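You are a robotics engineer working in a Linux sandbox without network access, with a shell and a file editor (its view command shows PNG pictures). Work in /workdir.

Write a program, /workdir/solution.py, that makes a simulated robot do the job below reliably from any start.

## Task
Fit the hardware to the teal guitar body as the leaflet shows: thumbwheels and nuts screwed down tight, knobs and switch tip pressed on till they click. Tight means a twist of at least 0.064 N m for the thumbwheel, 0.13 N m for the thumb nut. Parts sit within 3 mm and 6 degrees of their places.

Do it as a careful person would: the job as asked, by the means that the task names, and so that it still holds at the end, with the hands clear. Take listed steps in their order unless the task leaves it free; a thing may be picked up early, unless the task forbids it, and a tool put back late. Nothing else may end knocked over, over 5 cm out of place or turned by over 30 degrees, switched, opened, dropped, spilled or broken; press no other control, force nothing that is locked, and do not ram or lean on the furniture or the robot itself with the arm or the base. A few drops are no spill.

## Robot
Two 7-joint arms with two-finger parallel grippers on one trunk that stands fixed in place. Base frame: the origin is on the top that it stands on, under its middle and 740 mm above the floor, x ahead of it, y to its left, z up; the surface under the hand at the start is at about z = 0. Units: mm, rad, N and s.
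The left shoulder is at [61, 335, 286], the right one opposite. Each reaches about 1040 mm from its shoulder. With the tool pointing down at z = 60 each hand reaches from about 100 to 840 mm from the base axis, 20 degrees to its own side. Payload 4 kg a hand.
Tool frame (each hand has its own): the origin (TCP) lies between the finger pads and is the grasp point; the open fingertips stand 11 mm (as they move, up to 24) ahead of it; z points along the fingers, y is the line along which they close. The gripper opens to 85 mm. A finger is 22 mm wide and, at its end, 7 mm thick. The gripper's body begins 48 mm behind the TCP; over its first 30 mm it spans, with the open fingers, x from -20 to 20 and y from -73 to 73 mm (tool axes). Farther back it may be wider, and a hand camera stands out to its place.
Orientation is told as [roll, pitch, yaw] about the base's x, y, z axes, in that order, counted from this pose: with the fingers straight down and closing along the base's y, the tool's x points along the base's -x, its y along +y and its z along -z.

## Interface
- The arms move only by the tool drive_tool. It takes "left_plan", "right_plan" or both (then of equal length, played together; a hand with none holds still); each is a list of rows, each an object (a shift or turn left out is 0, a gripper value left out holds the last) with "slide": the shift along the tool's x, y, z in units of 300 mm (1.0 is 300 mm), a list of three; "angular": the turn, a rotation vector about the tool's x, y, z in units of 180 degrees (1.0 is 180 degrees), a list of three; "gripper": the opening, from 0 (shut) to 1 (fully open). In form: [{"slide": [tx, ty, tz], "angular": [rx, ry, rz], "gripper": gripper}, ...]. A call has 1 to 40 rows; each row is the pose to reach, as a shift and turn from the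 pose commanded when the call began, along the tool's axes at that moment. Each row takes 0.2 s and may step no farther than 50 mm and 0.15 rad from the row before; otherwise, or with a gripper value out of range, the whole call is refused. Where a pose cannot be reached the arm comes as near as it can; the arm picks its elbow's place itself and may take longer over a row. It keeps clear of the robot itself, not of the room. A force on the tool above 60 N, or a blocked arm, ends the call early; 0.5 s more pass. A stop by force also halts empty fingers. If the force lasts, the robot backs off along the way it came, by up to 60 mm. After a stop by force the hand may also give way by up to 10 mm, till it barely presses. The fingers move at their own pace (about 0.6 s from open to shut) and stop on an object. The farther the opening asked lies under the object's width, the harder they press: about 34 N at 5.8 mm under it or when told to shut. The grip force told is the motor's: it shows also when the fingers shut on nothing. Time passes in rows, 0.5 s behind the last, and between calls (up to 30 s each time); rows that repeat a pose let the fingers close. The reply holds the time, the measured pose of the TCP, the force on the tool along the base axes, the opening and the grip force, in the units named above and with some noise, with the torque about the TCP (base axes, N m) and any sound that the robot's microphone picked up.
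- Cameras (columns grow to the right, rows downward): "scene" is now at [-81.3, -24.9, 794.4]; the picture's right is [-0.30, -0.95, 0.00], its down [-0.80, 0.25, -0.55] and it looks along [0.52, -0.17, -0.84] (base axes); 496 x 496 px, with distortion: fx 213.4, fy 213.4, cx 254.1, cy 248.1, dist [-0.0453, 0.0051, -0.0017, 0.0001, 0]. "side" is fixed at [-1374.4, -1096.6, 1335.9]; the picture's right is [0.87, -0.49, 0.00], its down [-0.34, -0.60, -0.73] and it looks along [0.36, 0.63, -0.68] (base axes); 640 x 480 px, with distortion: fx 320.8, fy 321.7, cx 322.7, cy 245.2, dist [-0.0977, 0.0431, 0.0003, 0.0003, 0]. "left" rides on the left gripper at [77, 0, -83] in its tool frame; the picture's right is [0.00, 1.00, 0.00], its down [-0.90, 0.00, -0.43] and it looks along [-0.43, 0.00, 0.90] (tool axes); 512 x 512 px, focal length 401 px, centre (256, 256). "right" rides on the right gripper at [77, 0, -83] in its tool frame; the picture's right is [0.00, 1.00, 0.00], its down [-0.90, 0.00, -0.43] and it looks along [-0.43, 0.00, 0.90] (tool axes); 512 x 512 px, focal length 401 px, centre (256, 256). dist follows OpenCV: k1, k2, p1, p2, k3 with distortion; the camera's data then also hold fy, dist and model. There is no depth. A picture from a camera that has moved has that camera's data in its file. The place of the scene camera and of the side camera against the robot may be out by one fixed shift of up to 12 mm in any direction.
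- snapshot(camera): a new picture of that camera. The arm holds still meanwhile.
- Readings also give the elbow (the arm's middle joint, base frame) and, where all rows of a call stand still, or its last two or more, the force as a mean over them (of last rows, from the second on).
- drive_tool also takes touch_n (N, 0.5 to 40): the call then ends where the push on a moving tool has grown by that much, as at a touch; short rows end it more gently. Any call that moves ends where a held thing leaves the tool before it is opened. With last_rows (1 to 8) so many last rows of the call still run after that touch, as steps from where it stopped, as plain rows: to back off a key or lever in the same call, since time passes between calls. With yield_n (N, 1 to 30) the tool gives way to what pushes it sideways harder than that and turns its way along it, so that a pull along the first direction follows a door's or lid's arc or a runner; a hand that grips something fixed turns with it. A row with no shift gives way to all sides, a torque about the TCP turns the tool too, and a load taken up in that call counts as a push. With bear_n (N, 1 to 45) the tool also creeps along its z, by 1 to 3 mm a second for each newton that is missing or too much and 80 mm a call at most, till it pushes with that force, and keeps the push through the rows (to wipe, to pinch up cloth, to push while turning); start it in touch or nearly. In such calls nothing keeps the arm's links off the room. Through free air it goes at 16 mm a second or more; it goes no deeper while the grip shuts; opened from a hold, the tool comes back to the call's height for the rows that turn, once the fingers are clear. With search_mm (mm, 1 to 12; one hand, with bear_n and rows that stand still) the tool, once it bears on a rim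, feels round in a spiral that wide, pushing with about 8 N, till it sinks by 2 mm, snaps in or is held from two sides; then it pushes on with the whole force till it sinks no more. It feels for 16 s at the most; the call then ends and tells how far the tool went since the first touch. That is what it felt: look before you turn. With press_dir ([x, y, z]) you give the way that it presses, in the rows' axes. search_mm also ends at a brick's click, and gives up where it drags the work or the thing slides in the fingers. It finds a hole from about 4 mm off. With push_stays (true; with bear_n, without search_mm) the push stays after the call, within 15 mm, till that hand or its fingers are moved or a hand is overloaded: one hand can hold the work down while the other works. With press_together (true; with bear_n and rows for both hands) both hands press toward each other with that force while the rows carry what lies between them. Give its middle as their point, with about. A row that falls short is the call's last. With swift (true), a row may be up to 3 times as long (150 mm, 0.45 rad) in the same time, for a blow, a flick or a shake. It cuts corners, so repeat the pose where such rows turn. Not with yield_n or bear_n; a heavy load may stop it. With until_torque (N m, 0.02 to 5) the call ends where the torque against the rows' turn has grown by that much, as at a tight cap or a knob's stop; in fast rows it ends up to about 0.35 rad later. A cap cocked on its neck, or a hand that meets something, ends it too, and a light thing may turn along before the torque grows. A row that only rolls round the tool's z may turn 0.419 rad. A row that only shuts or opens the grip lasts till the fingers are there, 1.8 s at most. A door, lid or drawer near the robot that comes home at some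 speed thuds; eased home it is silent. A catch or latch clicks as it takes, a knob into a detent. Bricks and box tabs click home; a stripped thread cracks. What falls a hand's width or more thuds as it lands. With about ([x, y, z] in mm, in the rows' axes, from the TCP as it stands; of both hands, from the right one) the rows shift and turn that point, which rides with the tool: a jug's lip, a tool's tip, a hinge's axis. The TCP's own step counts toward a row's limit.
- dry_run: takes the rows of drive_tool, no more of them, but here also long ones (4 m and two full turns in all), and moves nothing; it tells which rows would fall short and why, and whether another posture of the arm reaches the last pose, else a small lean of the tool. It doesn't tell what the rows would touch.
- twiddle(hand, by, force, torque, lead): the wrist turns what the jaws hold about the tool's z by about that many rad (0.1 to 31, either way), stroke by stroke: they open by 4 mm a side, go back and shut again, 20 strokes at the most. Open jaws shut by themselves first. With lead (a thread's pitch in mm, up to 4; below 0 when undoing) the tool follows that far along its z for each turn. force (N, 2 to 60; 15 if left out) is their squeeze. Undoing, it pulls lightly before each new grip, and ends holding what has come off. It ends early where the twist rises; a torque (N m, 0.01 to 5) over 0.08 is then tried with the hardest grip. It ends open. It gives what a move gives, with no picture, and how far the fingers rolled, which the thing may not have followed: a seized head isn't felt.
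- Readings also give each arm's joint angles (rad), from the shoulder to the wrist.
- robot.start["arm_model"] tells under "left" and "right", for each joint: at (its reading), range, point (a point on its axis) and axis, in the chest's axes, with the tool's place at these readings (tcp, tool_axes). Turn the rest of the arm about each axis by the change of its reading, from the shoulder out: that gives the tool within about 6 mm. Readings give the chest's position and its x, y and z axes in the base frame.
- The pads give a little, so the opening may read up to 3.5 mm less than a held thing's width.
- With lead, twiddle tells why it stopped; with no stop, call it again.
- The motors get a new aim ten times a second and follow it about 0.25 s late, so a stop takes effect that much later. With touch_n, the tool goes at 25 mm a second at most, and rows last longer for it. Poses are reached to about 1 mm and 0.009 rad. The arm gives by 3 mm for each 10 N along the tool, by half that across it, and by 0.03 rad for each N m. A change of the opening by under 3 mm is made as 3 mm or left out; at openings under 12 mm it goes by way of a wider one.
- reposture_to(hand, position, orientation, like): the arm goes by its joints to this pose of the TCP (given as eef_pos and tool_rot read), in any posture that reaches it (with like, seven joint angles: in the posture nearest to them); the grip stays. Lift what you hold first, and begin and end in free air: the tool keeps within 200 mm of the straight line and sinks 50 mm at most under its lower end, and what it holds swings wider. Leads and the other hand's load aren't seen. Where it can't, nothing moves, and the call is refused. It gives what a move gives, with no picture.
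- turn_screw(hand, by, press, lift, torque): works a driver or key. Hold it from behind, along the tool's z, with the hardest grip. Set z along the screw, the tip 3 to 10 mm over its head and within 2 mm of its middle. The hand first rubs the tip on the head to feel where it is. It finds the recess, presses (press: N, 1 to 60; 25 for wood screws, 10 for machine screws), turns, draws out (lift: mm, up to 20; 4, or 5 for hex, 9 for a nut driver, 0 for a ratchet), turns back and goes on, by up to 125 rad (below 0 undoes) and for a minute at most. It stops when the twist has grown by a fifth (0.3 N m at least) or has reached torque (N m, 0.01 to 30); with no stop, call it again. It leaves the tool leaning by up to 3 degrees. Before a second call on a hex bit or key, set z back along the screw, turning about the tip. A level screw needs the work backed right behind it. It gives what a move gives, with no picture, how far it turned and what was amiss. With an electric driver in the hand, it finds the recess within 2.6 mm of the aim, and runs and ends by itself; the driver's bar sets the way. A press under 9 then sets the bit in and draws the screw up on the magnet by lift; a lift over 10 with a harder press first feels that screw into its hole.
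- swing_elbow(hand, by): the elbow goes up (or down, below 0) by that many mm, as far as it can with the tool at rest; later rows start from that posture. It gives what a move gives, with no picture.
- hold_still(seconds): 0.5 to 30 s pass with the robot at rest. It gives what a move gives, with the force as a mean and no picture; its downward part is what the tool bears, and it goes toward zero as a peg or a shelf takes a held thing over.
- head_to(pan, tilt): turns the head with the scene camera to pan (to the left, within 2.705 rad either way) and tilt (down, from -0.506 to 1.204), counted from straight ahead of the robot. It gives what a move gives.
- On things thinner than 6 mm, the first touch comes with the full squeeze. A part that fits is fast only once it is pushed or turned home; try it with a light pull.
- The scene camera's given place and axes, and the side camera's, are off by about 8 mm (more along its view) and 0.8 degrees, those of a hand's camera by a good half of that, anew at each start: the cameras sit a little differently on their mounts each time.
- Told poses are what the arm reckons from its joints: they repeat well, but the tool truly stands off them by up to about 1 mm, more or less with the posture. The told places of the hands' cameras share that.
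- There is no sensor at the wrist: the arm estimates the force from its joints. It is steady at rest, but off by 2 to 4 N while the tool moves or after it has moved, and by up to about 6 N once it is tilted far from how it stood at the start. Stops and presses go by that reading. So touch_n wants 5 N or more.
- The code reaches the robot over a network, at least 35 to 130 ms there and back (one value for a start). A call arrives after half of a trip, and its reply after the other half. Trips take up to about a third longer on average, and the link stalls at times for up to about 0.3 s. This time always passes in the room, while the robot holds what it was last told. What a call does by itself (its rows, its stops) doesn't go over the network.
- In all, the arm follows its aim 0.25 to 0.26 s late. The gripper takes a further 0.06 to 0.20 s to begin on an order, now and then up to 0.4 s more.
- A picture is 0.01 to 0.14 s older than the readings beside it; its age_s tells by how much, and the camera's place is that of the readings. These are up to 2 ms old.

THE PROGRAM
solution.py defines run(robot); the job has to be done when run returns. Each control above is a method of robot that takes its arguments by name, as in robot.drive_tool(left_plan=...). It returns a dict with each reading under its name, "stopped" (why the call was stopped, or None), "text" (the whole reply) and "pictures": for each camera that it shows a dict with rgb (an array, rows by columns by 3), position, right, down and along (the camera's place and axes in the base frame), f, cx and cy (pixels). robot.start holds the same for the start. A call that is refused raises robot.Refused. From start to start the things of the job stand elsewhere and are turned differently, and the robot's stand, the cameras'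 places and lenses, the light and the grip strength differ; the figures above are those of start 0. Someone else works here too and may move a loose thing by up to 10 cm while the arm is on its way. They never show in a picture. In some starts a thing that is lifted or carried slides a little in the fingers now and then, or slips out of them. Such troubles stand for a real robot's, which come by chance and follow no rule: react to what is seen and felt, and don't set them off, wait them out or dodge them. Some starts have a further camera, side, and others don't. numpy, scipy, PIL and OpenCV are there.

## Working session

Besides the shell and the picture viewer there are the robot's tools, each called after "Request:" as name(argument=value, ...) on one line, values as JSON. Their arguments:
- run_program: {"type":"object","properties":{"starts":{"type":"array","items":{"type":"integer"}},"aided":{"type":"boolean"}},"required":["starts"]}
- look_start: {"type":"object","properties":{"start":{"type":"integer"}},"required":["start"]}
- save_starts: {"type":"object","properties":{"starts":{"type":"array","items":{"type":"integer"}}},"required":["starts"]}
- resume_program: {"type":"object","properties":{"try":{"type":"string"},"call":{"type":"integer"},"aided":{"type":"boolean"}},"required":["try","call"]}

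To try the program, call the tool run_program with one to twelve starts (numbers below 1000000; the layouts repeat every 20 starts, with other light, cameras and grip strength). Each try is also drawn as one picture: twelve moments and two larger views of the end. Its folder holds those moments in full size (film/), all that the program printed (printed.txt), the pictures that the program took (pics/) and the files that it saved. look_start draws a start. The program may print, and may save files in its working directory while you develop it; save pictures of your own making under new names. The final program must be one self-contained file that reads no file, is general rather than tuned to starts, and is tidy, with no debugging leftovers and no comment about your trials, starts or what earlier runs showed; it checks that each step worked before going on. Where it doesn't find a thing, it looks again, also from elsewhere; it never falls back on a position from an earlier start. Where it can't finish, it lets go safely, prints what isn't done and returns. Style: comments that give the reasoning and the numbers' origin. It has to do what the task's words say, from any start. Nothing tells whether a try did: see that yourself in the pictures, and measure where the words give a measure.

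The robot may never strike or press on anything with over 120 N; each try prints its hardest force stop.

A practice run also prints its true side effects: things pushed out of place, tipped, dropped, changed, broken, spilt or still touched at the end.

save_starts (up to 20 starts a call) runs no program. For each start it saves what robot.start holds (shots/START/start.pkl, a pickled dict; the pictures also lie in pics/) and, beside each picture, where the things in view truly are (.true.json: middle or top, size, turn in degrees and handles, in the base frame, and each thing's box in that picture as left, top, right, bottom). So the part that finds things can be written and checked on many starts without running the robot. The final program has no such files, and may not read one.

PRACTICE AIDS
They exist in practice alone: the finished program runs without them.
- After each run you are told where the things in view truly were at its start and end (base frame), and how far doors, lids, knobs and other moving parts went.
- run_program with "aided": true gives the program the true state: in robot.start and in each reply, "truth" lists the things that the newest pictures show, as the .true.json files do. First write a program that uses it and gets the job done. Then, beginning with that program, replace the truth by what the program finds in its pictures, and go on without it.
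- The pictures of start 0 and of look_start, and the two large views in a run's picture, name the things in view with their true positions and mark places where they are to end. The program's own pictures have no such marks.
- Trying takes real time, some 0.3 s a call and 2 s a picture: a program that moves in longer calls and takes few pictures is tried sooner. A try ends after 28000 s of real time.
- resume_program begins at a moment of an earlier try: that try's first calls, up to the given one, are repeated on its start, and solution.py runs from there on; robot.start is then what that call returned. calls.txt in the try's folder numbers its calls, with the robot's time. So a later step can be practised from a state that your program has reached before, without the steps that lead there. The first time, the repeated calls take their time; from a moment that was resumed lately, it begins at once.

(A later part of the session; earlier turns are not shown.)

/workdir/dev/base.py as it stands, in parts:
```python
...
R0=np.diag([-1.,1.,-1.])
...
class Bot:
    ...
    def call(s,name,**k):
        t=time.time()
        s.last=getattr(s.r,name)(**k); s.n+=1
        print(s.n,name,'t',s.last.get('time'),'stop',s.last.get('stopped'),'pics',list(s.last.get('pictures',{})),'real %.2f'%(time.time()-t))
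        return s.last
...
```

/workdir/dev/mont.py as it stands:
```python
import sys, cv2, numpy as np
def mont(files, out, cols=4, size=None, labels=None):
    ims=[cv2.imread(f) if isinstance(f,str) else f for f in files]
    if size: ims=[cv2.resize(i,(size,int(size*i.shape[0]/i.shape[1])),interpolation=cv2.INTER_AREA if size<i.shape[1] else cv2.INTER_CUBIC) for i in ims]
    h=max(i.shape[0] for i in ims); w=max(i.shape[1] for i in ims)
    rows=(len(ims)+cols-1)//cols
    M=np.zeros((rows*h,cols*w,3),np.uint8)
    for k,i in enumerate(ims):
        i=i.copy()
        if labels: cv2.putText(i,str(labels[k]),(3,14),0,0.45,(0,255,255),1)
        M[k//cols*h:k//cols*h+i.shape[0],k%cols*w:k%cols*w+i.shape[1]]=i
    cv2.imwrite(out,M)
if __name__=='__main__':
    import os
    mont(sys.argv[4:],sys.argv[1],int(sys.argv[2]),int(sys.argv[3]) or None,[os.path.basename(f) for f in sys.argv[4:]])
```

```bash
cd /workdir; cd runs/003_start0; python3 ../../dev/mont.py ../../dev/v/a.png 4 384 L0?.png L1?.png;  python3 ../../dev/mont.py ../../dev/v/b.png 4 384 L2?.png L3?.png; python3 ../../dev/mont.py ../../dev/v/c.png 4 384 R*.png; grep want printed.txt | awk '{print}' | sed -n 1,75p | cut -c1-120
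```

```text
    want [ 400 -450  320] got [399.5, -450.2, 320.3] [0.002, -0.005, 0.0] F [0.6, 1.4, 0.6] w 85.2
    want [341.  -10.  143.6] got [340.7, -9.4, 143.8] [0.002, 0.0, 0.0] F [-0.4, -0.7, 1.3] w 85.2
    want [346.7  -1.6 143.6] got [346.7, -2.3, 143.6] [-0.004, -0.004, -1.202] F [0.0, 1.7, 1.6] w 85.2
    want [346.7 -18.4 143.6] got [347.1, -18.2, 143.9] [0.002, -0.003, 1.206] F [0.4, 0.5, 0.9] w 85.2
    want [290.9 -10.  124.2] got [290.9, -9.5, 123.3] [0.002, -0.558, -0.007] F [1.7, 2.6, 0.0] w 85.2
    want [261.  -20.  143.6] got [261.0, -20.8, 144.5] [0.0, -0.005, 0.0] F [-0.1, 0.6, 0.1] w 85.2
    want [266.7 -11.6 143.6] got [266.7, -10.7, 142.6] [-0.007, -0.004, -1.197] F [0.2, 1.9, -1.3] w 85.2
    want [266.7 -28.4 143.6] got [266.8, -29.0, 143.8] [0.003, -0.002, 1.203] F [0.0, 1.5, 0.8] w 85.2
    want [210.9 -20.  124.2] got [210.8, -19.7, 123.9] [0.0, -0.558, -0.003] F [-0.3, 0.6, -1.6] w 85.2
    want [ 331.  -130.   143.6] got [330.7, -129.5, 143.6] [0.0, 0.002, -0.005] F [-1.3, 0.1, -0.1] w 85.2
    want [ 336.7 -121.6  143.6] got [337.4, -122.2, 143.4] [0.0, -0.003, -1.199] F [-0.4, 0.3, -2.4] w 85.2
    want [ 336.7 -138.4  143.6] got [336.4, -138.3, 143.5] [0.005, -0.007, 1.203] F [0.2, -1.3, -0.8] w 85.2
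    want [ 280.9 -130.   124.2] got [281.5, -129.5, 124.2] [-0.003, -0.562, -0.003] F [1.3, 3.7, -0.4] w 85.2
    want [ 271.  -160.   143.6] got [269.7, -160.2, 143.6] [-0.002, 0.005, 0.005] F [-1.1, 0.1, 0.2] w 85.2
    want [ 276.7 -151.6  143.6] got [278.5, -151.6, 143.9] [-0.001, -0.002, -1.203] F [1.2, 1.0, 0.9] w 85.2
    want [ 276.7 -168.4  143.6] got [275.8, -168.7, 143.6] [-0.002, -0.005, 1.204] F [-0.4, 0.5, -1.0] w 85.2
    want [ 220.9 -160.   124.2] got [220.9, -160.1, 123.5] [-0.009, -0.555, 0.002] F [0.5, 0.6, -0.5] w 85.2
    want [ 421.  -230.   143.6] got [421.4, -229.6, 142.8] [0.004, 0.007, 0.0] F [-0.2, 1.5, -0.4] w 85.2
    want [ 426.7 -221.6  143.6] got [427.1, -221.4, 144.0] [0.005, 0.0, -1.201] F [0.1, -0.4, 0.3] w 85.2
    want [ 426.7 -238.4  143.6] got [426.3, -238.6, 143.1] [0.002, -0.002, 1.203] F [0.3, 0.2, 0.4] w 85.2
    want [ 370.9 -230.   124.2] got [371.0, -230.6, 125.1] [0.0, -0.56, -0.002] F [0.9, 1.3, 2.2] w 85.2
    want [350 100 200] got [349.2, 100.6, 198.4] [-0.009, -0.002, -0.004] F [0.4, -0.6, -0.2] w 85.2
    want [362.4 159.  120. ] got [361.6, 159.8, 120.2] [0.004, 0.007, 0.005] F [0.4, 0.6, 0.0] w 85.2
    want [362.4 159.   62.9] got [363.3, 159.3, 63.1] [0.005, 0.0, 0.004] F [0.4, 0.4, -0.9] w 85.2
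    want [362.4 159.  120. ] got [361.9, 159.5, 121.0] [-0.005, -0.005, -0.005] F [-0.7, 0.2, -1.2] w 85.2
    want [346.3 173.7 120. ] got [347.0, 173.2, 119.9] [-0.002, -0.452, -1.199] F [-0.4, 1.0, -1.1] w 85.2
    want [346.3 173.7  70. ] got [345.8, 173.6, 69.0] [-0.003, -0.452, -1.197] F [1.7, -0.6, 1.0] w 85.2
    want [346.3 173.7 120. ] got [345.9, 174.4, 120.2] [0.009, -0.457, -1.2] F [0.4, 0.8, 0.2] w 85.2
    want [412.4 160.  120. ] got [412.1, 158.7, 120.4] [-0.009, 0.003, -0.005] F [-1.1, 0.2, 0.7] w 85.2
    want [412.4 160.   64.9] got [412.4, 160.7, 64.4] [0.005, 0.002, 0.0] F [-0.5, 0.0, -0.2] w 85.2
    want [412.4 160.  120. ] got [412.0, 159.8, 120.4] [-0.002, -0.002, 0.002] F [1.2, -0.6, -0.6] w 85.2
    want [396.3 174.7 120. ] got [397.0, 175.2, 120.9] [0.0, -0.457, -1.201] F [0.9, 0.2, 1.0] w 85.2
    want [396.3 174.7  70. ] got [396.8, 174.6, 69.0] [0.002, -0.45, -1.199] F [0.7, -1.4, 0.1] w 85.2
    want [396.3 174.7 120. ] got [396.3, 175.2, 119.9] [-0.002, -0.457, -1.199] F [0.6, 0.7, -0.2] w 85.2
    want [471.4 319.  120. ] got [471.7, 318.9, 120.1] [0.0, -0.002, -0.004] F [-1.4, -1.2, -1.0] w 85.2
    want [471.4 319.   62.9] got [471.4, 318.8, 63.1] [0.0, 0.004, -0.003] F [1.3, 2.3, 1.7] w 85.2
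    want [471.4 319.  120. ] got [471.0, 319.3, 119.8] [0.0, -0.004, 0.003] F [0.1, -0.1, -1.2] w 85.2
    want [455.3 333.7 120. ] got [458.2, 331.6, 127.2] [-0.015, -0.409, -1.056] F [1.3, 0.3, 0.2] w 85.2
    want [455.3 333.7  70. ] got [460.4, 341.2, 133.1] [0.015, -0.399, -1.056] F [0.4, -1.3, -1.0] w 85.2
    want [455.3 333.7 120. ] got [461.9, 349.4, 138.3] [0.035, -0.393, -1.054] F [0.5, 0.4, 0.7] w 85.2
    want [515.4 156.  120. ] got [514.0, 155.4, 118.0] [-0.002, 0.003, 0.0] F [0.4, 0.5, -1.0] w 85.2
    want [515.4 156.   64.9] got [515.2, 156.1, 64.8] [0.0, 0.003, 0.0] F [0.9, 1.3, 1.1] w 85.2
    want [515.4 156.  120. ] got [515.4, 155.9, 120.3] [0.002, -0.007, 0.0] F [1.0, 1.2, -2.1] w 85.2
    want [499.3 170.7 120. ] got [499.3, 171.1, 120.4] [0.0, -0.454, -1.199] F [1.8, 0.2, -0.8] w 85.2
    want [499.3 170.7  70. ] got [498.3, 170.2, 68.9] [-0.005, -0.454, -1.197] F [0.1, 0.1, 2.2] w 85.2
    want [499.3 170.7 120. ] got [499.3, 170.6, 121.1] [0.0, -0.455, -1.204] F [-1.3, -0.9, -0.5] w 85.2
    want [446.4 221.  120. ] got [446.3, 220.7, 119.8] [0.0, -0.004, 0.002] F [-1.4, 0.5, -0.5] w 85.2
    want [446.4 221.   66.9] got [446.7, 221.1, 66.6] [0.0, -0.002, 0.0] F [0.9, 1.1, 0.1] w 85.2
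    want [446.4 221.  120. ] got [446.9, 221.1, 120.5] [0.0, 0.002, 0.0] F [-0.5, -1.4, -0.3] w 85.2
    want [430.3 235.7 120. ] got [429.7, 235.5, 119.6] [-0.005, -0.457, -1.195] F [1.1, -0.1, 1.2] w 85.2
    want [430.3 235.7  70. ] got [432.3, 237.0, 72.6] [0.01, -0.45, -1.208] F [0.6, -0.5, 0.1] w 85.2
    want [430.3 235.7 120. ] got [428.2, 235.1, 117.4] [-0.003, -0.462, -1.199] F [0.9, 1.1, -0.4] w 85.2
    want [300.4 150.  120. ] got [301.1, 149.1, 121.0] [0.002, 0.002, 0.002] F [0.6, 0.7, 1.0] w 85.2
    want [300.4 150.   64.9] got [299.7, 150.7, 64.7] [0.0, 0.005, -0.002] F [0.3, 1.9, 0.5] w 85.2
    want [300.4 150.  120. ] got [300.5, 149.8, 119.7] [-0.004, -0.002, -0.002] F [0.1, -0.6, -1.6] w 85.2
    want [284.3 164.7 120. ] got [289.9, 160.4, 120.7] [-0.059, -0.325, -0.833] F [0.9, 1.4, -0.4] w 85.2
    want [284.3 164.7  70. ] got [291.3, 160.1, 119.8] [-0.061, -0.324, -0.85] F [0.3, 0.7, 0.0] w 85.2
    want [284.3 164.7 120. ] got [292.2, 159.4, 120.8] [-0.061, -0.335, -0.881] F [0.2, 0.3, 1.1] w 85.2
    want [246.4 141.  120. ] got [245.9, 141.2, 119.5] [-0.002, 0.0, 0.005] F [0.3, 0.1, -2.5] w 85.2
    want [246.4 141.   66.9] got [245.9, 141.1, 66.0] [0.009, 0.003, -0.005] F [1.2, -0.1, 1.2] w 85.2
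    want [246.4 141.  120. ] got [245.8, 141.3, 121.4] [-0.01, -0.002, 0.0] F [0.7, 1.0, -0.2] w 85.2
    want [230.3 155.7 120. ] got [240.1, 147.3, 120.1] [-0.073, -0.206, -0.531] F [-1.1, 1.9, -0.2] w 85.2
    want [230.3 155.7  70. ] got [240.8, 146.2, 120.3] [-0.073, -0.206, -0.548] F [0.0, 2.0, 1.9] w 85.2
    want [230.3 155.7 120. ] got [241.5, 146.2, 121.2] [-0.073, -0.206, -0.564] F [0.8, 2.3, -0.6] w 85.2
    want [150.4 172.  120. ] got [150.5, 170.0, 121.5] [0.005, -0.003, 0.005] F [-0.3, -1.2, -0.9] w 85.2
    want [150.4 172.   63.9] got [150.6, 169.8, 121.4] [0.004, -0.002, 0.003] F [-0.3, -1.1, -0.9] w 85.2
    want [150.4 172.  120. ] got [151.2, 171.2, 121.4] [0.007, 0.007, -0.005] F [0.6, 0.4, 0.0] w 85.2
    want [134.3 186.7 120. ] got [151.2, 171.3, 121.4] [0.007, 0.005, -0.005] F [0.6, 0.4, 0.0] w 85.2
    want [134.3 186.7  70. ] got [150.9, 170.4, 121.3] [0.005, -0.004, -0.014] F [0.2, 0.2, -0.1] w 85.2
    want [134.3 186.7 120. ] got [152.3, 170.0, 122.1] [0.003, -0.002, -0.037] F [-0.2, 1.7, 0.3] w 85.2
    want [350 300 300] got [349.1, 300.0, 299.5] [-0.007, 0.005, -0.003] F [-0.4, -1.2, -1.1] w 85.2
    want [ 250.9 -450.   130. ] got [250.4, -449.1, 130.2] [0.0, -0.001, 0.0] F [1.4, 1.1, -0.4] w 85.2
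    want [ 250.9 -450.    83.5] got [251.4, -451.2, 83.3] [0.002, 0.0, 0.0] F [0.6, 1.9, 1.2] w 85.2
    want [ 250.9 -450.   130. ] got [250.3, -449.8, 129.9] [-0.001, -0.003, 0.0] F [1.2, 1.8, -1.2] w 85.2
    want [ 227.8 -469.7  130. ] got [227.9, -470.2, 130.1] [0.005, -0.457, 0.796] F [2.0, 1.4, -0.9] w 85.2
```

View /workdir/dev/v/a.png

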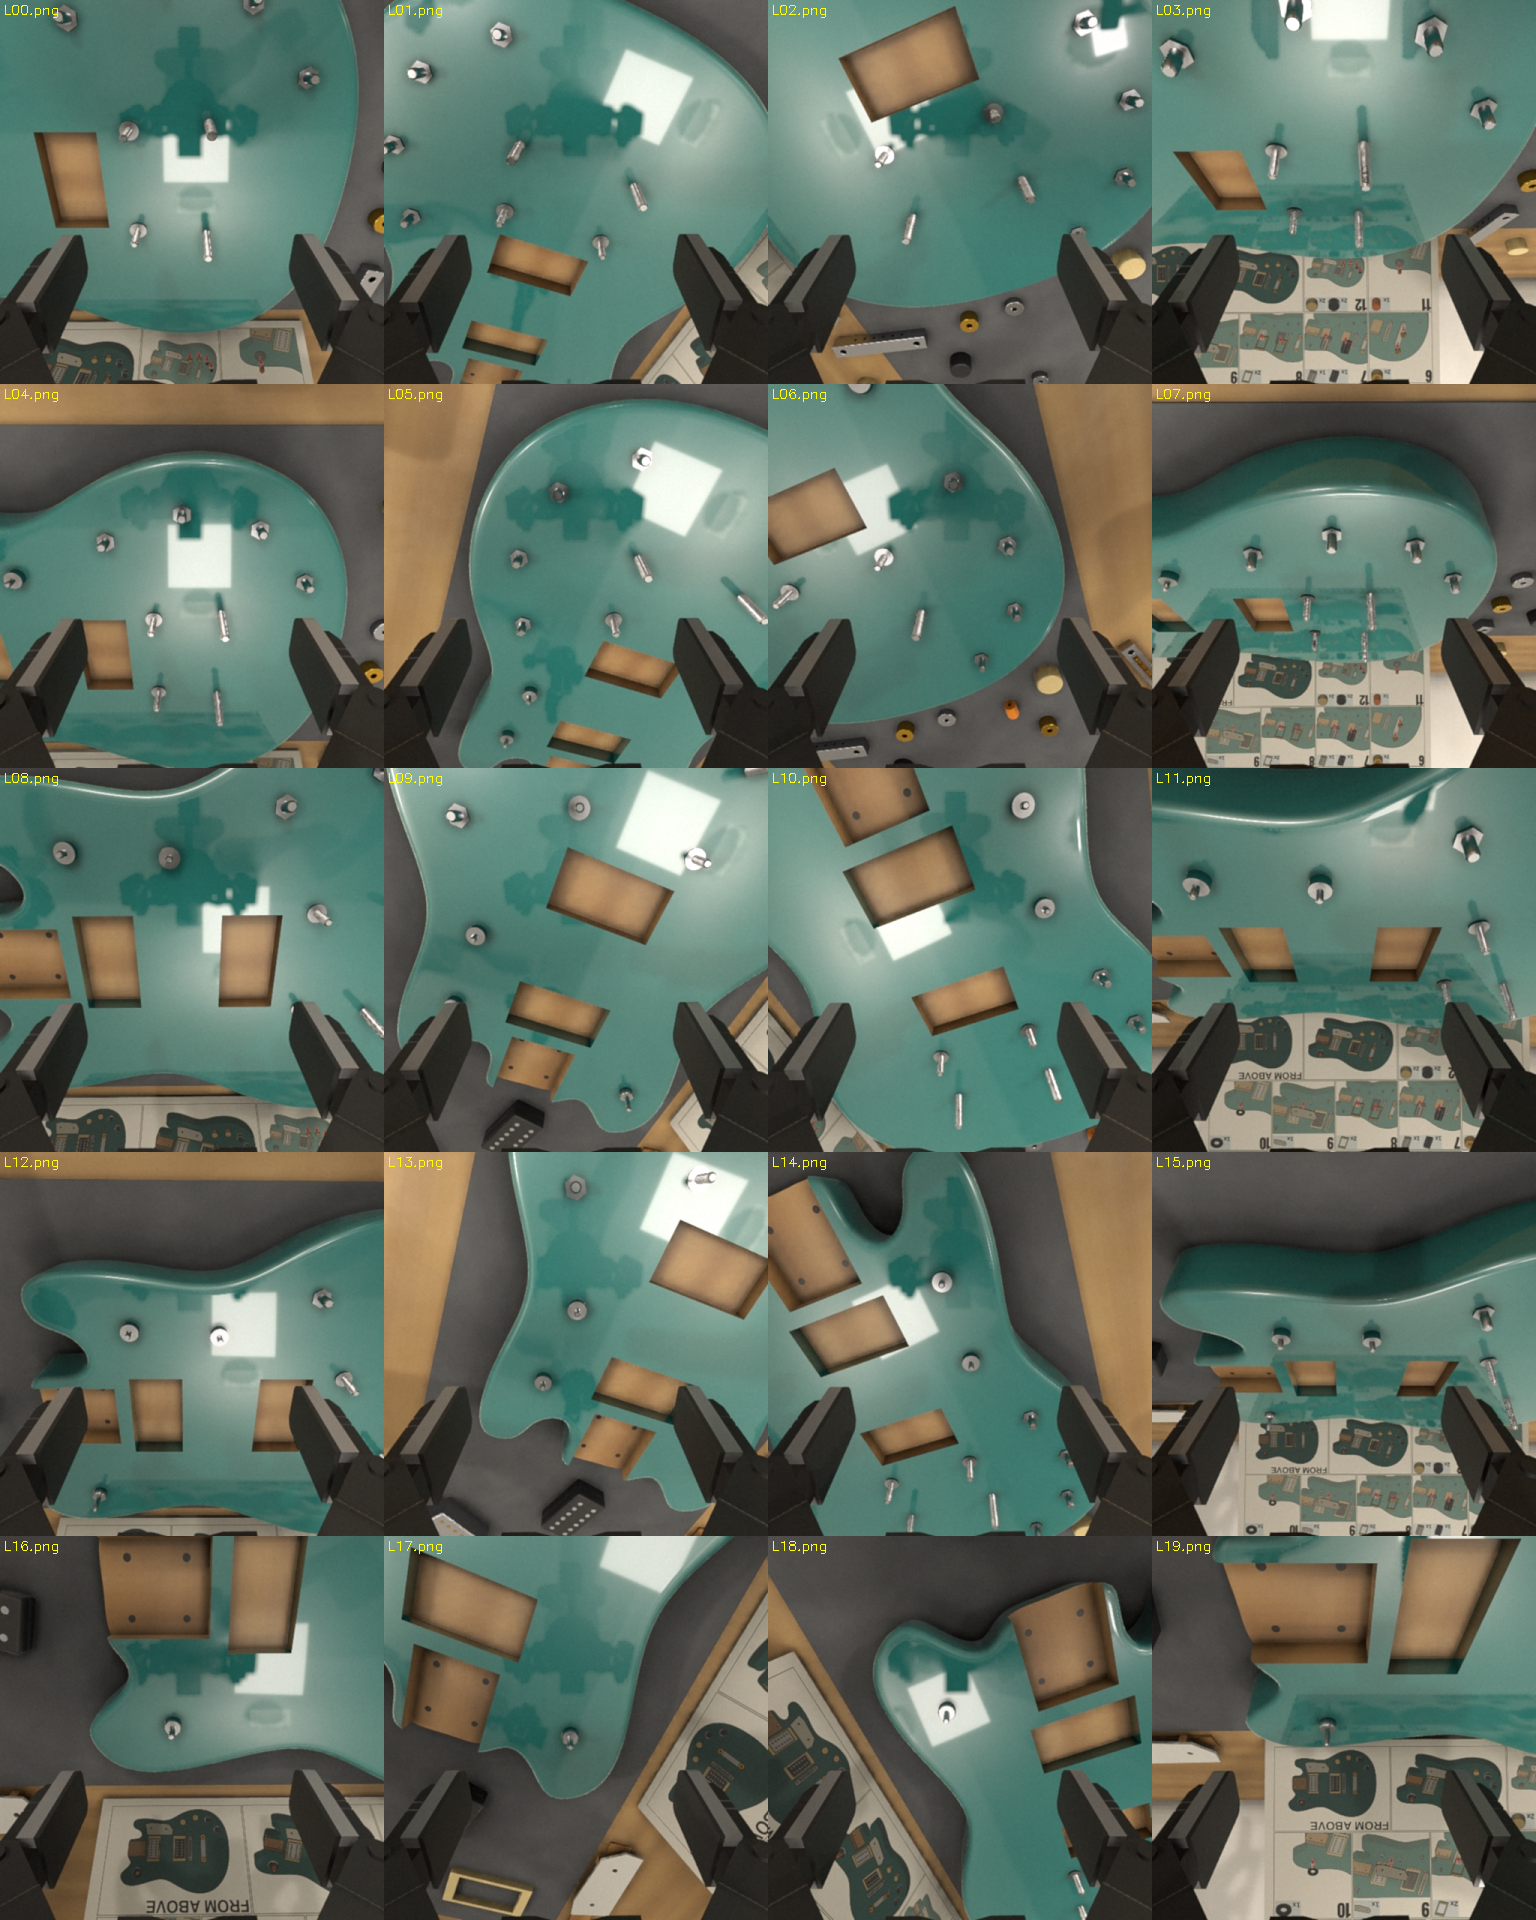

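View /workdir/dev/v/b.png

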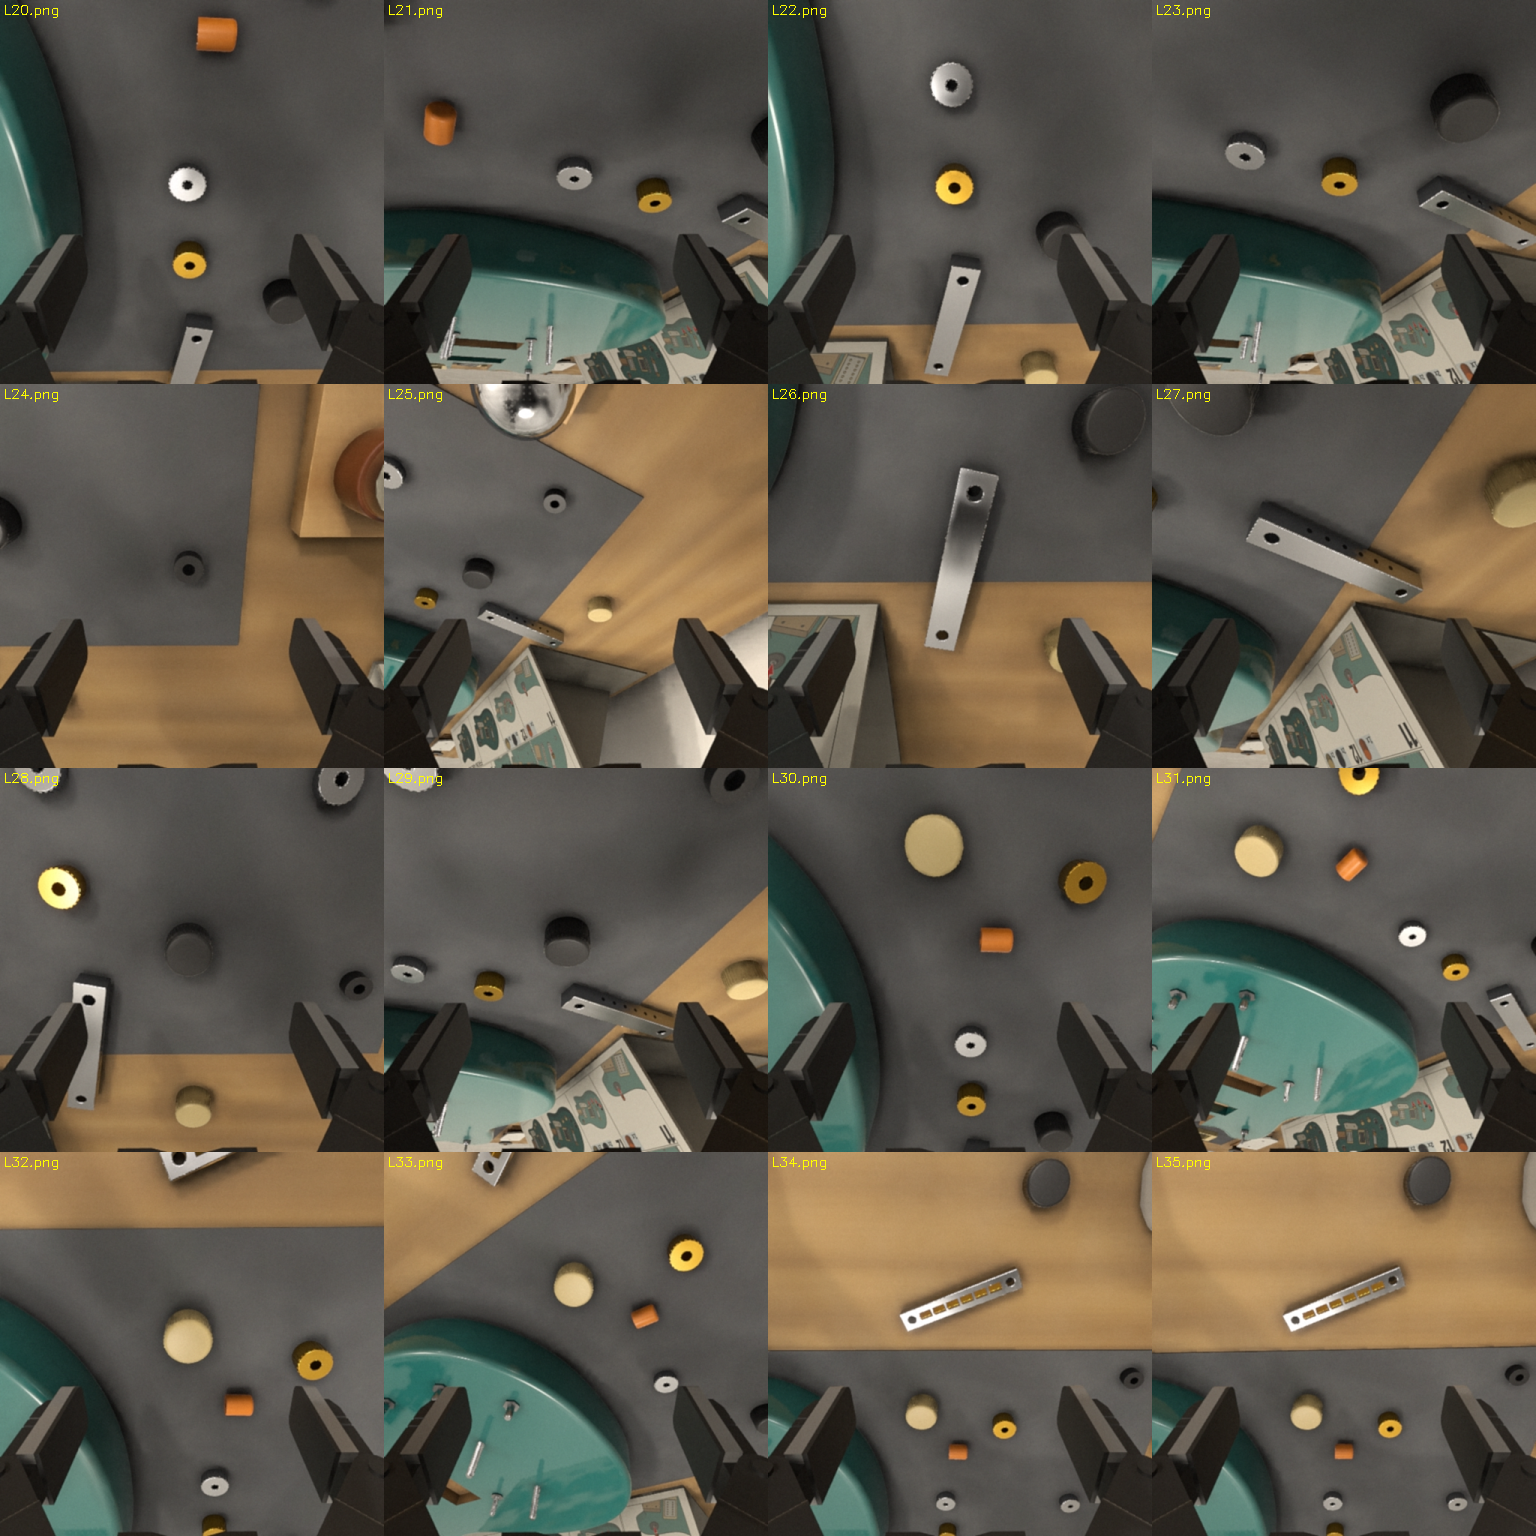

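View /workdir/dev/v/c.png

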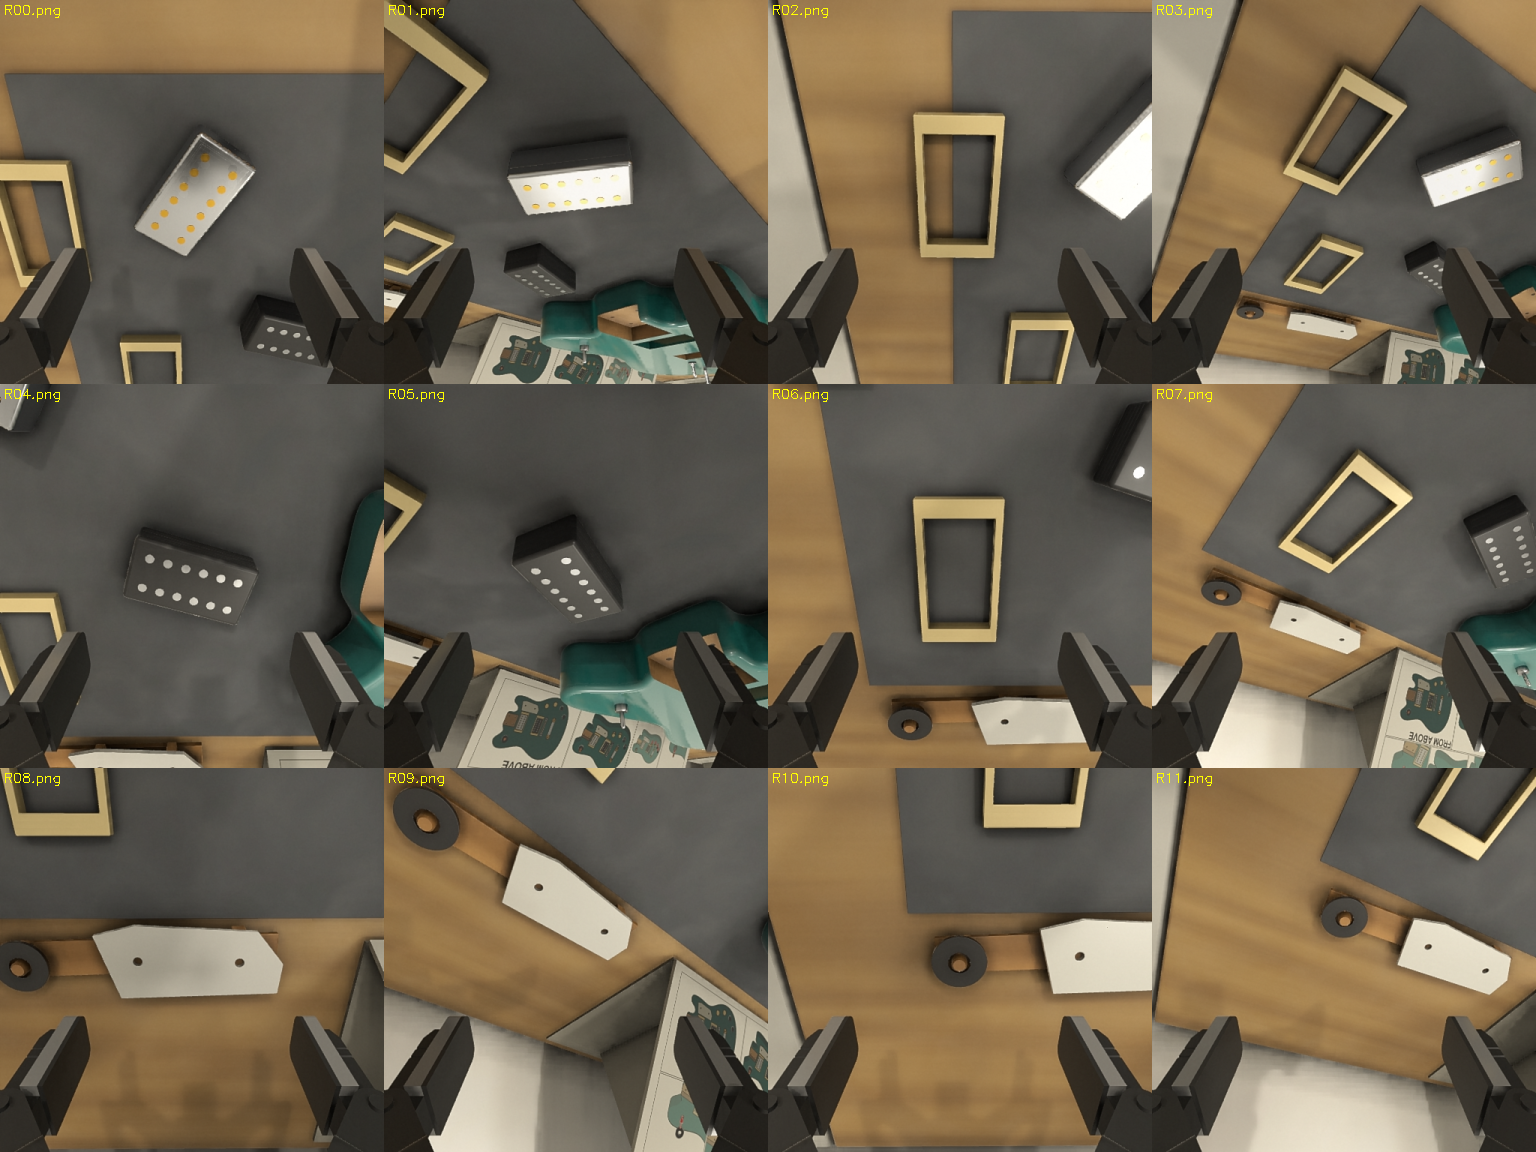

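```bash
cd /workdir; grep -h -o '{"name": "switch tip[^}]*}' shots/*/pics/000_scene.true.json; grep -h -o '{"name": "leaflet[^}]*}' shots/*/pics/000_scene.true.json; python3 - <<'E'
import json,glob
for s in range(20):
    for t in json.load(open(f'shots/{s}/pics/000_scene.true.json'))['things']:
        if t['tilt']: print(s,t)
E
cat > dev/cam.py <<'E'
import numpy as np, cv2, pickle
from scipy.spatial.transform import Rotation as Rot
class Cam:
    def __init__(s,p,off=None):
        s.rgb=p['rgb']; s.f=p['f']; s.cx=p['cx']; s.cy=p['cy']
        R=np.array([p['right'],p['down'],p['along']]).T
        u,_,vt=np.linalg.svd(R); s.R0=u@vt; s.p0=np.array(p['position'],float)
        s.set(np.zeros(6) if off is None else off)
    def set(s,off):
        s.p=s.p0+s.R0@off[:3]; s.R=s.R0@Rot.from_rotvec(off[3:6]).as_matrix(); return s
    def proj(s,P):
        c=(np.asarray(P,float)-s.p)@s.R
        return np.stack([s.cx+s.f*c[...,0]/c[...,2],s.cy+s.f*c[...,1]/c[...,2]],-1)
    def ray(s,uv):
        uv=np.asarray(uv,float)
        return np.stack([(uv[...,0]-s.cx)/s.f,(uv[...,1]-s.cy)/s.f,np.ones(uv.shape[:-1])],-1)@s.R.T
    def hit(s,uv,z):
        d=s.ray(uv); return s.p+d*((z-s.p[2])/d[...,2])[...,None]
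    def ortho(s,x0,x1,y0,y1,z,res):
        X,Y=np.meshgrid(np.arange(x1,x0,-res),np.arange(y1,y0,-res),indexing='ij')
        uv=s.proj(np.stack([X,Y,np.full_like(X,z,dtype=float)],-1)).astype(np.float32)
        return cv2.remap(s.rgb,uv[...,0],uv[...,1],cv2.INTER_CUBIC)
def load(f,cam=None):
    r=pickle.load(open(f,'rb')); return Cam(r['pictures']),r
E
python3 - <<'E'
import sys; sys.path.insert(0,'dev')
from cam import *; from mont import *
ims=[]
for f in ('002_start0/body_all','003_start0/L04','003_start0/L08','003_start0/L16'):
    c,r=load(f'runs/{f}.pkl')
    o=c.ortho(180,520,-320,120,47,.5)[:,:,::-1].copy()
    for x in range(200,520,20):
        cv2.line(o,(0,(520-x)*2),(8,(520-x)*2),(0,255,255),1); cv2.putText(o,str(x),(10,(520-x)*2+4),0,.35,(0,255,255),1)
    for y in range(-300,120,20):
        cv2.line(o,((120-y)*2,0),((120-y)*2,8),(0,255,255),1); cv2.putText(o,str(y),((120-y)*2-12,20),0,.35,(0,255,255),1)
    ims.append(o)
print(r['pictures']['position'],r['pictures']['right'],r['pictures']['f'],r['left_eef_pos'])
mont(ims,'dev/v/a.png',2)
E
```

```text
{"name": "switch tip", "centre": [588.0, 147.0, 6.0], "size": [12.0, 12.0, 16.0], "yaw": -108.0, "tilt": 90, "foot_top_z": [0.0, 12.0]}
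{"name": "switch tip", "centre": [317.0, 323.0, 8.0], "size": [12.0, 12.0, 16.0], "yaw": -155.0, "tilt": 90, "foot_top_z": [2.0, 14.0]}
{"name": "leaflet", "centre": [626.0, -100.0, 133.0], "size": [420.0, 193.0, 265.0], "yaw": -90.0, "tilt": 0, "foot_top_z": [0.0, 265.0], "box": [180, 98, 299, 191]}
{"name": "leaflet", "centre": [626.0, 0.0, 133.0], "size": [420.0, 193.0, 265.0], "yaw": -90.0, "tilt": 0, "foot_top_z": [0.0, 265.0], "box": [203, 125, 323, 208]}
1 {'name': 'thumb nut', 'centre': [522.0, 266.0, 7.0], 'size': [19.0, 19.0, 12.0], 'yaw': 39.0, 'tilt': 8, 'foot_top_z': [-1.0, 15.0], 'box': [140, 248, 147, 254]}
3 {'name': 'volume knob', 'centre': [526.0, 331.0, 9.0], 'size': [25.0, 25.0, 16.0], 'yaw': -153.0, 'tilt': 6, 'foot_top_z': [0.0, 19.0], 'box': [149, 166, 159, 175]}
4 {'name': 'switch tip', 'centre': [317.0, 323.0, 8.0], 'size': [12.0, 12.0, 16.0], 'yaw': -155.0, 'tilt': 90, 'foot_top_z': [2.0, 14.0]}
5 {'name': 'volume knob', 'centre': [524.0, 369.0, 9.0], 'size': [25.0, 25.0, 16.0], 'yaw': 124.0, 'tilt': 6, 'foot_top_z': [-1.0, 19.0], 'box': [169, 201, 177, 208]}
6 {'name': 'thumbwheel', 'centre': [521.0, 226.0, 5.0], 'size': [19.0, 19.0, 8.0], 'yaw': 116.0, 'tilt': 9, 'foot_top_z': [-1.0, 11.0], 'box': [148, 207, 154, 213]}
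7 {'name': 'tailpiece spacer', 'centre': [520.0, -121.0, 5.0], 'size': [16.0, 16.0, 8.0], 'yaw': -101.0, 'tilt': 11, 'foot_top_z': [0.0, 11.0]}
8 {'name': 'guitar bridge', 'centre': [154.0, 211.0, 8.0], 'size': [14.0, 88.0, 13.0], 'yaw': 62.0, 'tilt': 2, 'foot_top_z': [0.0, 15.0], 'box': [165, 271, 178, 297]}
8 {'name': 'pickguard', 'centre': [518.0, -396.0, 15.0], 'size': [110.0, 47.0, 3.0], 'yaw': -62.0, 'tilt': 2, 'foot_top_z': [13.0, 18.0], 'box': [289, 154, 313, 170]}
8 {'name': 'switch ring', 'centre': [564.0, -486.0, 14.0], 'size': [33.0, 33.0, 3.0], 'yaw': -62.0, 'tilt': 2, 'foot_top_z': [12.0, 16.0], 'box': [313, 148, 321, 154]}
9 {'name': 'pickup ring', 'centre': [519.0, -474.0, 5.0], 'size': [48.0, 92.0, 8.0], 'yaw': -125.0, 'tilt': 2, 'foot_top_z': [0.0, 11.0], 'box': [363, 176, 384, 199]}
9 {'name': 'pickguard', 'centre': [536.0, -291.0, 15.0], 'size': [110.0, 47.0, 3.0], 'yaw': -117.0, 'tilt': 2, 'foot_top_z': [12.0, 18.0], 'box': [311, 175, 338, 192]}
9 {'name': 'switch ring', 'centre': [490.0, -380.0, 17.0], 'size': [33.0, 33.0, 3.0], 'yaw': -117.0, 'tilt': 2, 'foot_top_z': [14.0, 19.0], 'box': [347, 188, 356, 196]}
10 {'name': 'tailpiece', 'centre': [484.0, 258.0, 8.0], 'size': [18.0, 102.0, 12.0], 'yaw': -59.0, 'tilt': 2, 'foot_top_z': [0.0, 15.0], 'box': [120, 192, 142, 213]}
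10 {'name': 'pickguard', 'centre': [476.0, -440.0, 15.0], 'size': [110.0, 47.0, 3.0], 'yaw': -87.0, 'tilt': 4, 'foot_top_z': [11.0, 18.0], 'box': [299, 152, 329, 165]}
10 {'name': 'switch ring', 'centre': [481.0, -541.0, 14.0], 'size': [33.0, 33.0, 3.0], 'yaw': -87.0, 'tilt': 4, 'foot_top_z': [12.0, 17.0], 'box': [333, 149, 342, 156]}
11 {'name': 'guitar bridge', 'centre': [505.0, 425.0, 8.0], 'size': [14.0, 88.0, 13.0], 'yaw': -29.0, 'tilt': 2, 'foot_top_z': [0.0, 16.0], 'box': [116, 178, 139, 192]}
11 {'name': 'volume knob', 'centre': [524.0, 277.0, 9.0], 'size': [25.0, 25.0, 16.0], 'yaw': 33.0, 'tilt': 6, 'foot_top_z': [-1.0, 19.0], 'box': [167, 175, 175, 183]}
12 {'name': 'pickup ring', 'centre': [101.0, -580.0, 5.0], 'size': [48.0, 92.0, 8.0], 'yaw': 58.0, 'tilt': 1, 'foot_top_z': [0.0, 11.0], 'box': [359, 242, 366, 254]}
13 {'name': 'switch tip', 'centre': [588.0, 147.0, 6.0], 'size': [12.0, 12.0, 16.0], 'yaw': -108.0, 'tilt': 90, 'foot_top_z': [0.0, 12.0]}
14 {'name': 'guitar bridge', 'centre': [113.0, 116.0, 8.0], 'size': [14.0, 88.0, 13.0], 'yaw': -97.0, 'tilt': 2, 'foot_top_z': [0.0, 16.0], 'box': [186, 287, 197, 313]}
15 {'name': 'guitar bridge', 'centre': [138.0, 133.0, 8.0], 'size': [14.0, 88.0, 13.0], 'yaw': 105.0, 'tilt': 1, 'foot_top_z': [0.0, 15.0], 'box': [199, 280, 211, 310]}
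15 {'name': 'tailpiece', 'centre': [177.0, 334.0, 8.0], 'size': [18.0, 102.0, 12.0], 'yaw': -170.0, 'tilt': 5, 'foot_top_z': [0.0, 15.0], 'box': [119, 278, 155, 293]}
15 {'name': 'bridge pickup', 'centre': [523.0, -455.0, 13.0], 'size': [38.0, 70.0, 22.0], 'yaw': 94.0, 'tilt': 5, 'foot_top_z': [0.0, 25.0], 'box': [363, 169, 381, 188]}
15 {'name': 'pickup ring', 'centre': [332.0, -476.0, 5.0], 'size': [48.0, 92.0, 8.0], 'yaw': -47.0, 'tilt': 2, 'foot_top_z': [0.0, 11.0], 'box': [376, 212, 408, 238]}
15 {'name': 'thumb nut', 'centre': [521.0, 262.0, 7.0], 'size': [19.0, 19.0, 12.0], 'yaw': 19.0, 'tilt': 10, 'foot_top_z': [0.0, 15.0], 'box': [166, 187, 173, 193]}
16 {'name': 'guitar bridge', 'centre': [177.0, 235.0, 8.0], 'size': [14.0, 88.0, 13.0], 'yaw': 86.0, 'tilt': 2, 'foot_top_z': [0.0, 17.0], 'box': [181, 275, 192, 303]}
17 {'name': 'guitar bridge', 'centre': [177.0, 434.0, 8.0], 'size': [14.0, 88.0, 13.0], 'yaw': 46.0, 'tilt': 3, 'foot_top_z': [0.0, 17.0], 'box': [144, 274, 157, 285]}
17 {'name': 'neck pickup', 'centre': [490.0, -368.0, 12.0], 'size': [38.0, 70.0, 22.0], 'yaw': 79.0, 'tilt': 3, 'foot_top_z': [0.0, 24.0], 'box': [341, 217, 353, 234]}
17 {'name': 'bridge pickup', 'centre': [295.0, -365.0, 12.0], 'size': [38.0, 70.0, 22.0], 'yaw': 83.0, 'tilt': 3, 'foot_top_z': [0.0, 24.0], 'box': [348, 256, 361, 276]}
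17 {'name': 'volume knob', 'centre': [522.0, 498.0, 9.0], 'size': [25.0, 25.0, 16.0], 'yaw': 57.0, 'tilt': 7, 'foot_top_z': [-1.0, 20.0], 'box': [151, 208, 158, 214]}
17 {'name': 'tone knob', 'centre': [528.0, 379.0, 9.0], 'size': [25.0, 25.0, 16.0], 'yaw': -148.0, 'tilt': 5, 'foot_top_z': [0.0, 19.0], 'box': [178, 207, 184, 214]}
18 {'name': 'pickup ring', 'centre': [546.0, -573.0, 5.0], 'size': [48.0, 92.0, 8.0], 'yaw': -112.0, 'tilt': 1, 'foot_top_z': [0.0, 10.0], 'box': [346, 185, 357, 202]}
18 {'name': 'thumbwheel', 'centre': [520.0, 252.0, 6.0], 'size': [19.0, 19.0, 8.0], 'yaw': 64.0, 'tilt': 10, 'foot_top_z': [-1.0, 12.0]}Traceback (most recent call last):
  File "<stdin>", line 12, in <module>
KeyError: 'left_eef_pos'
```

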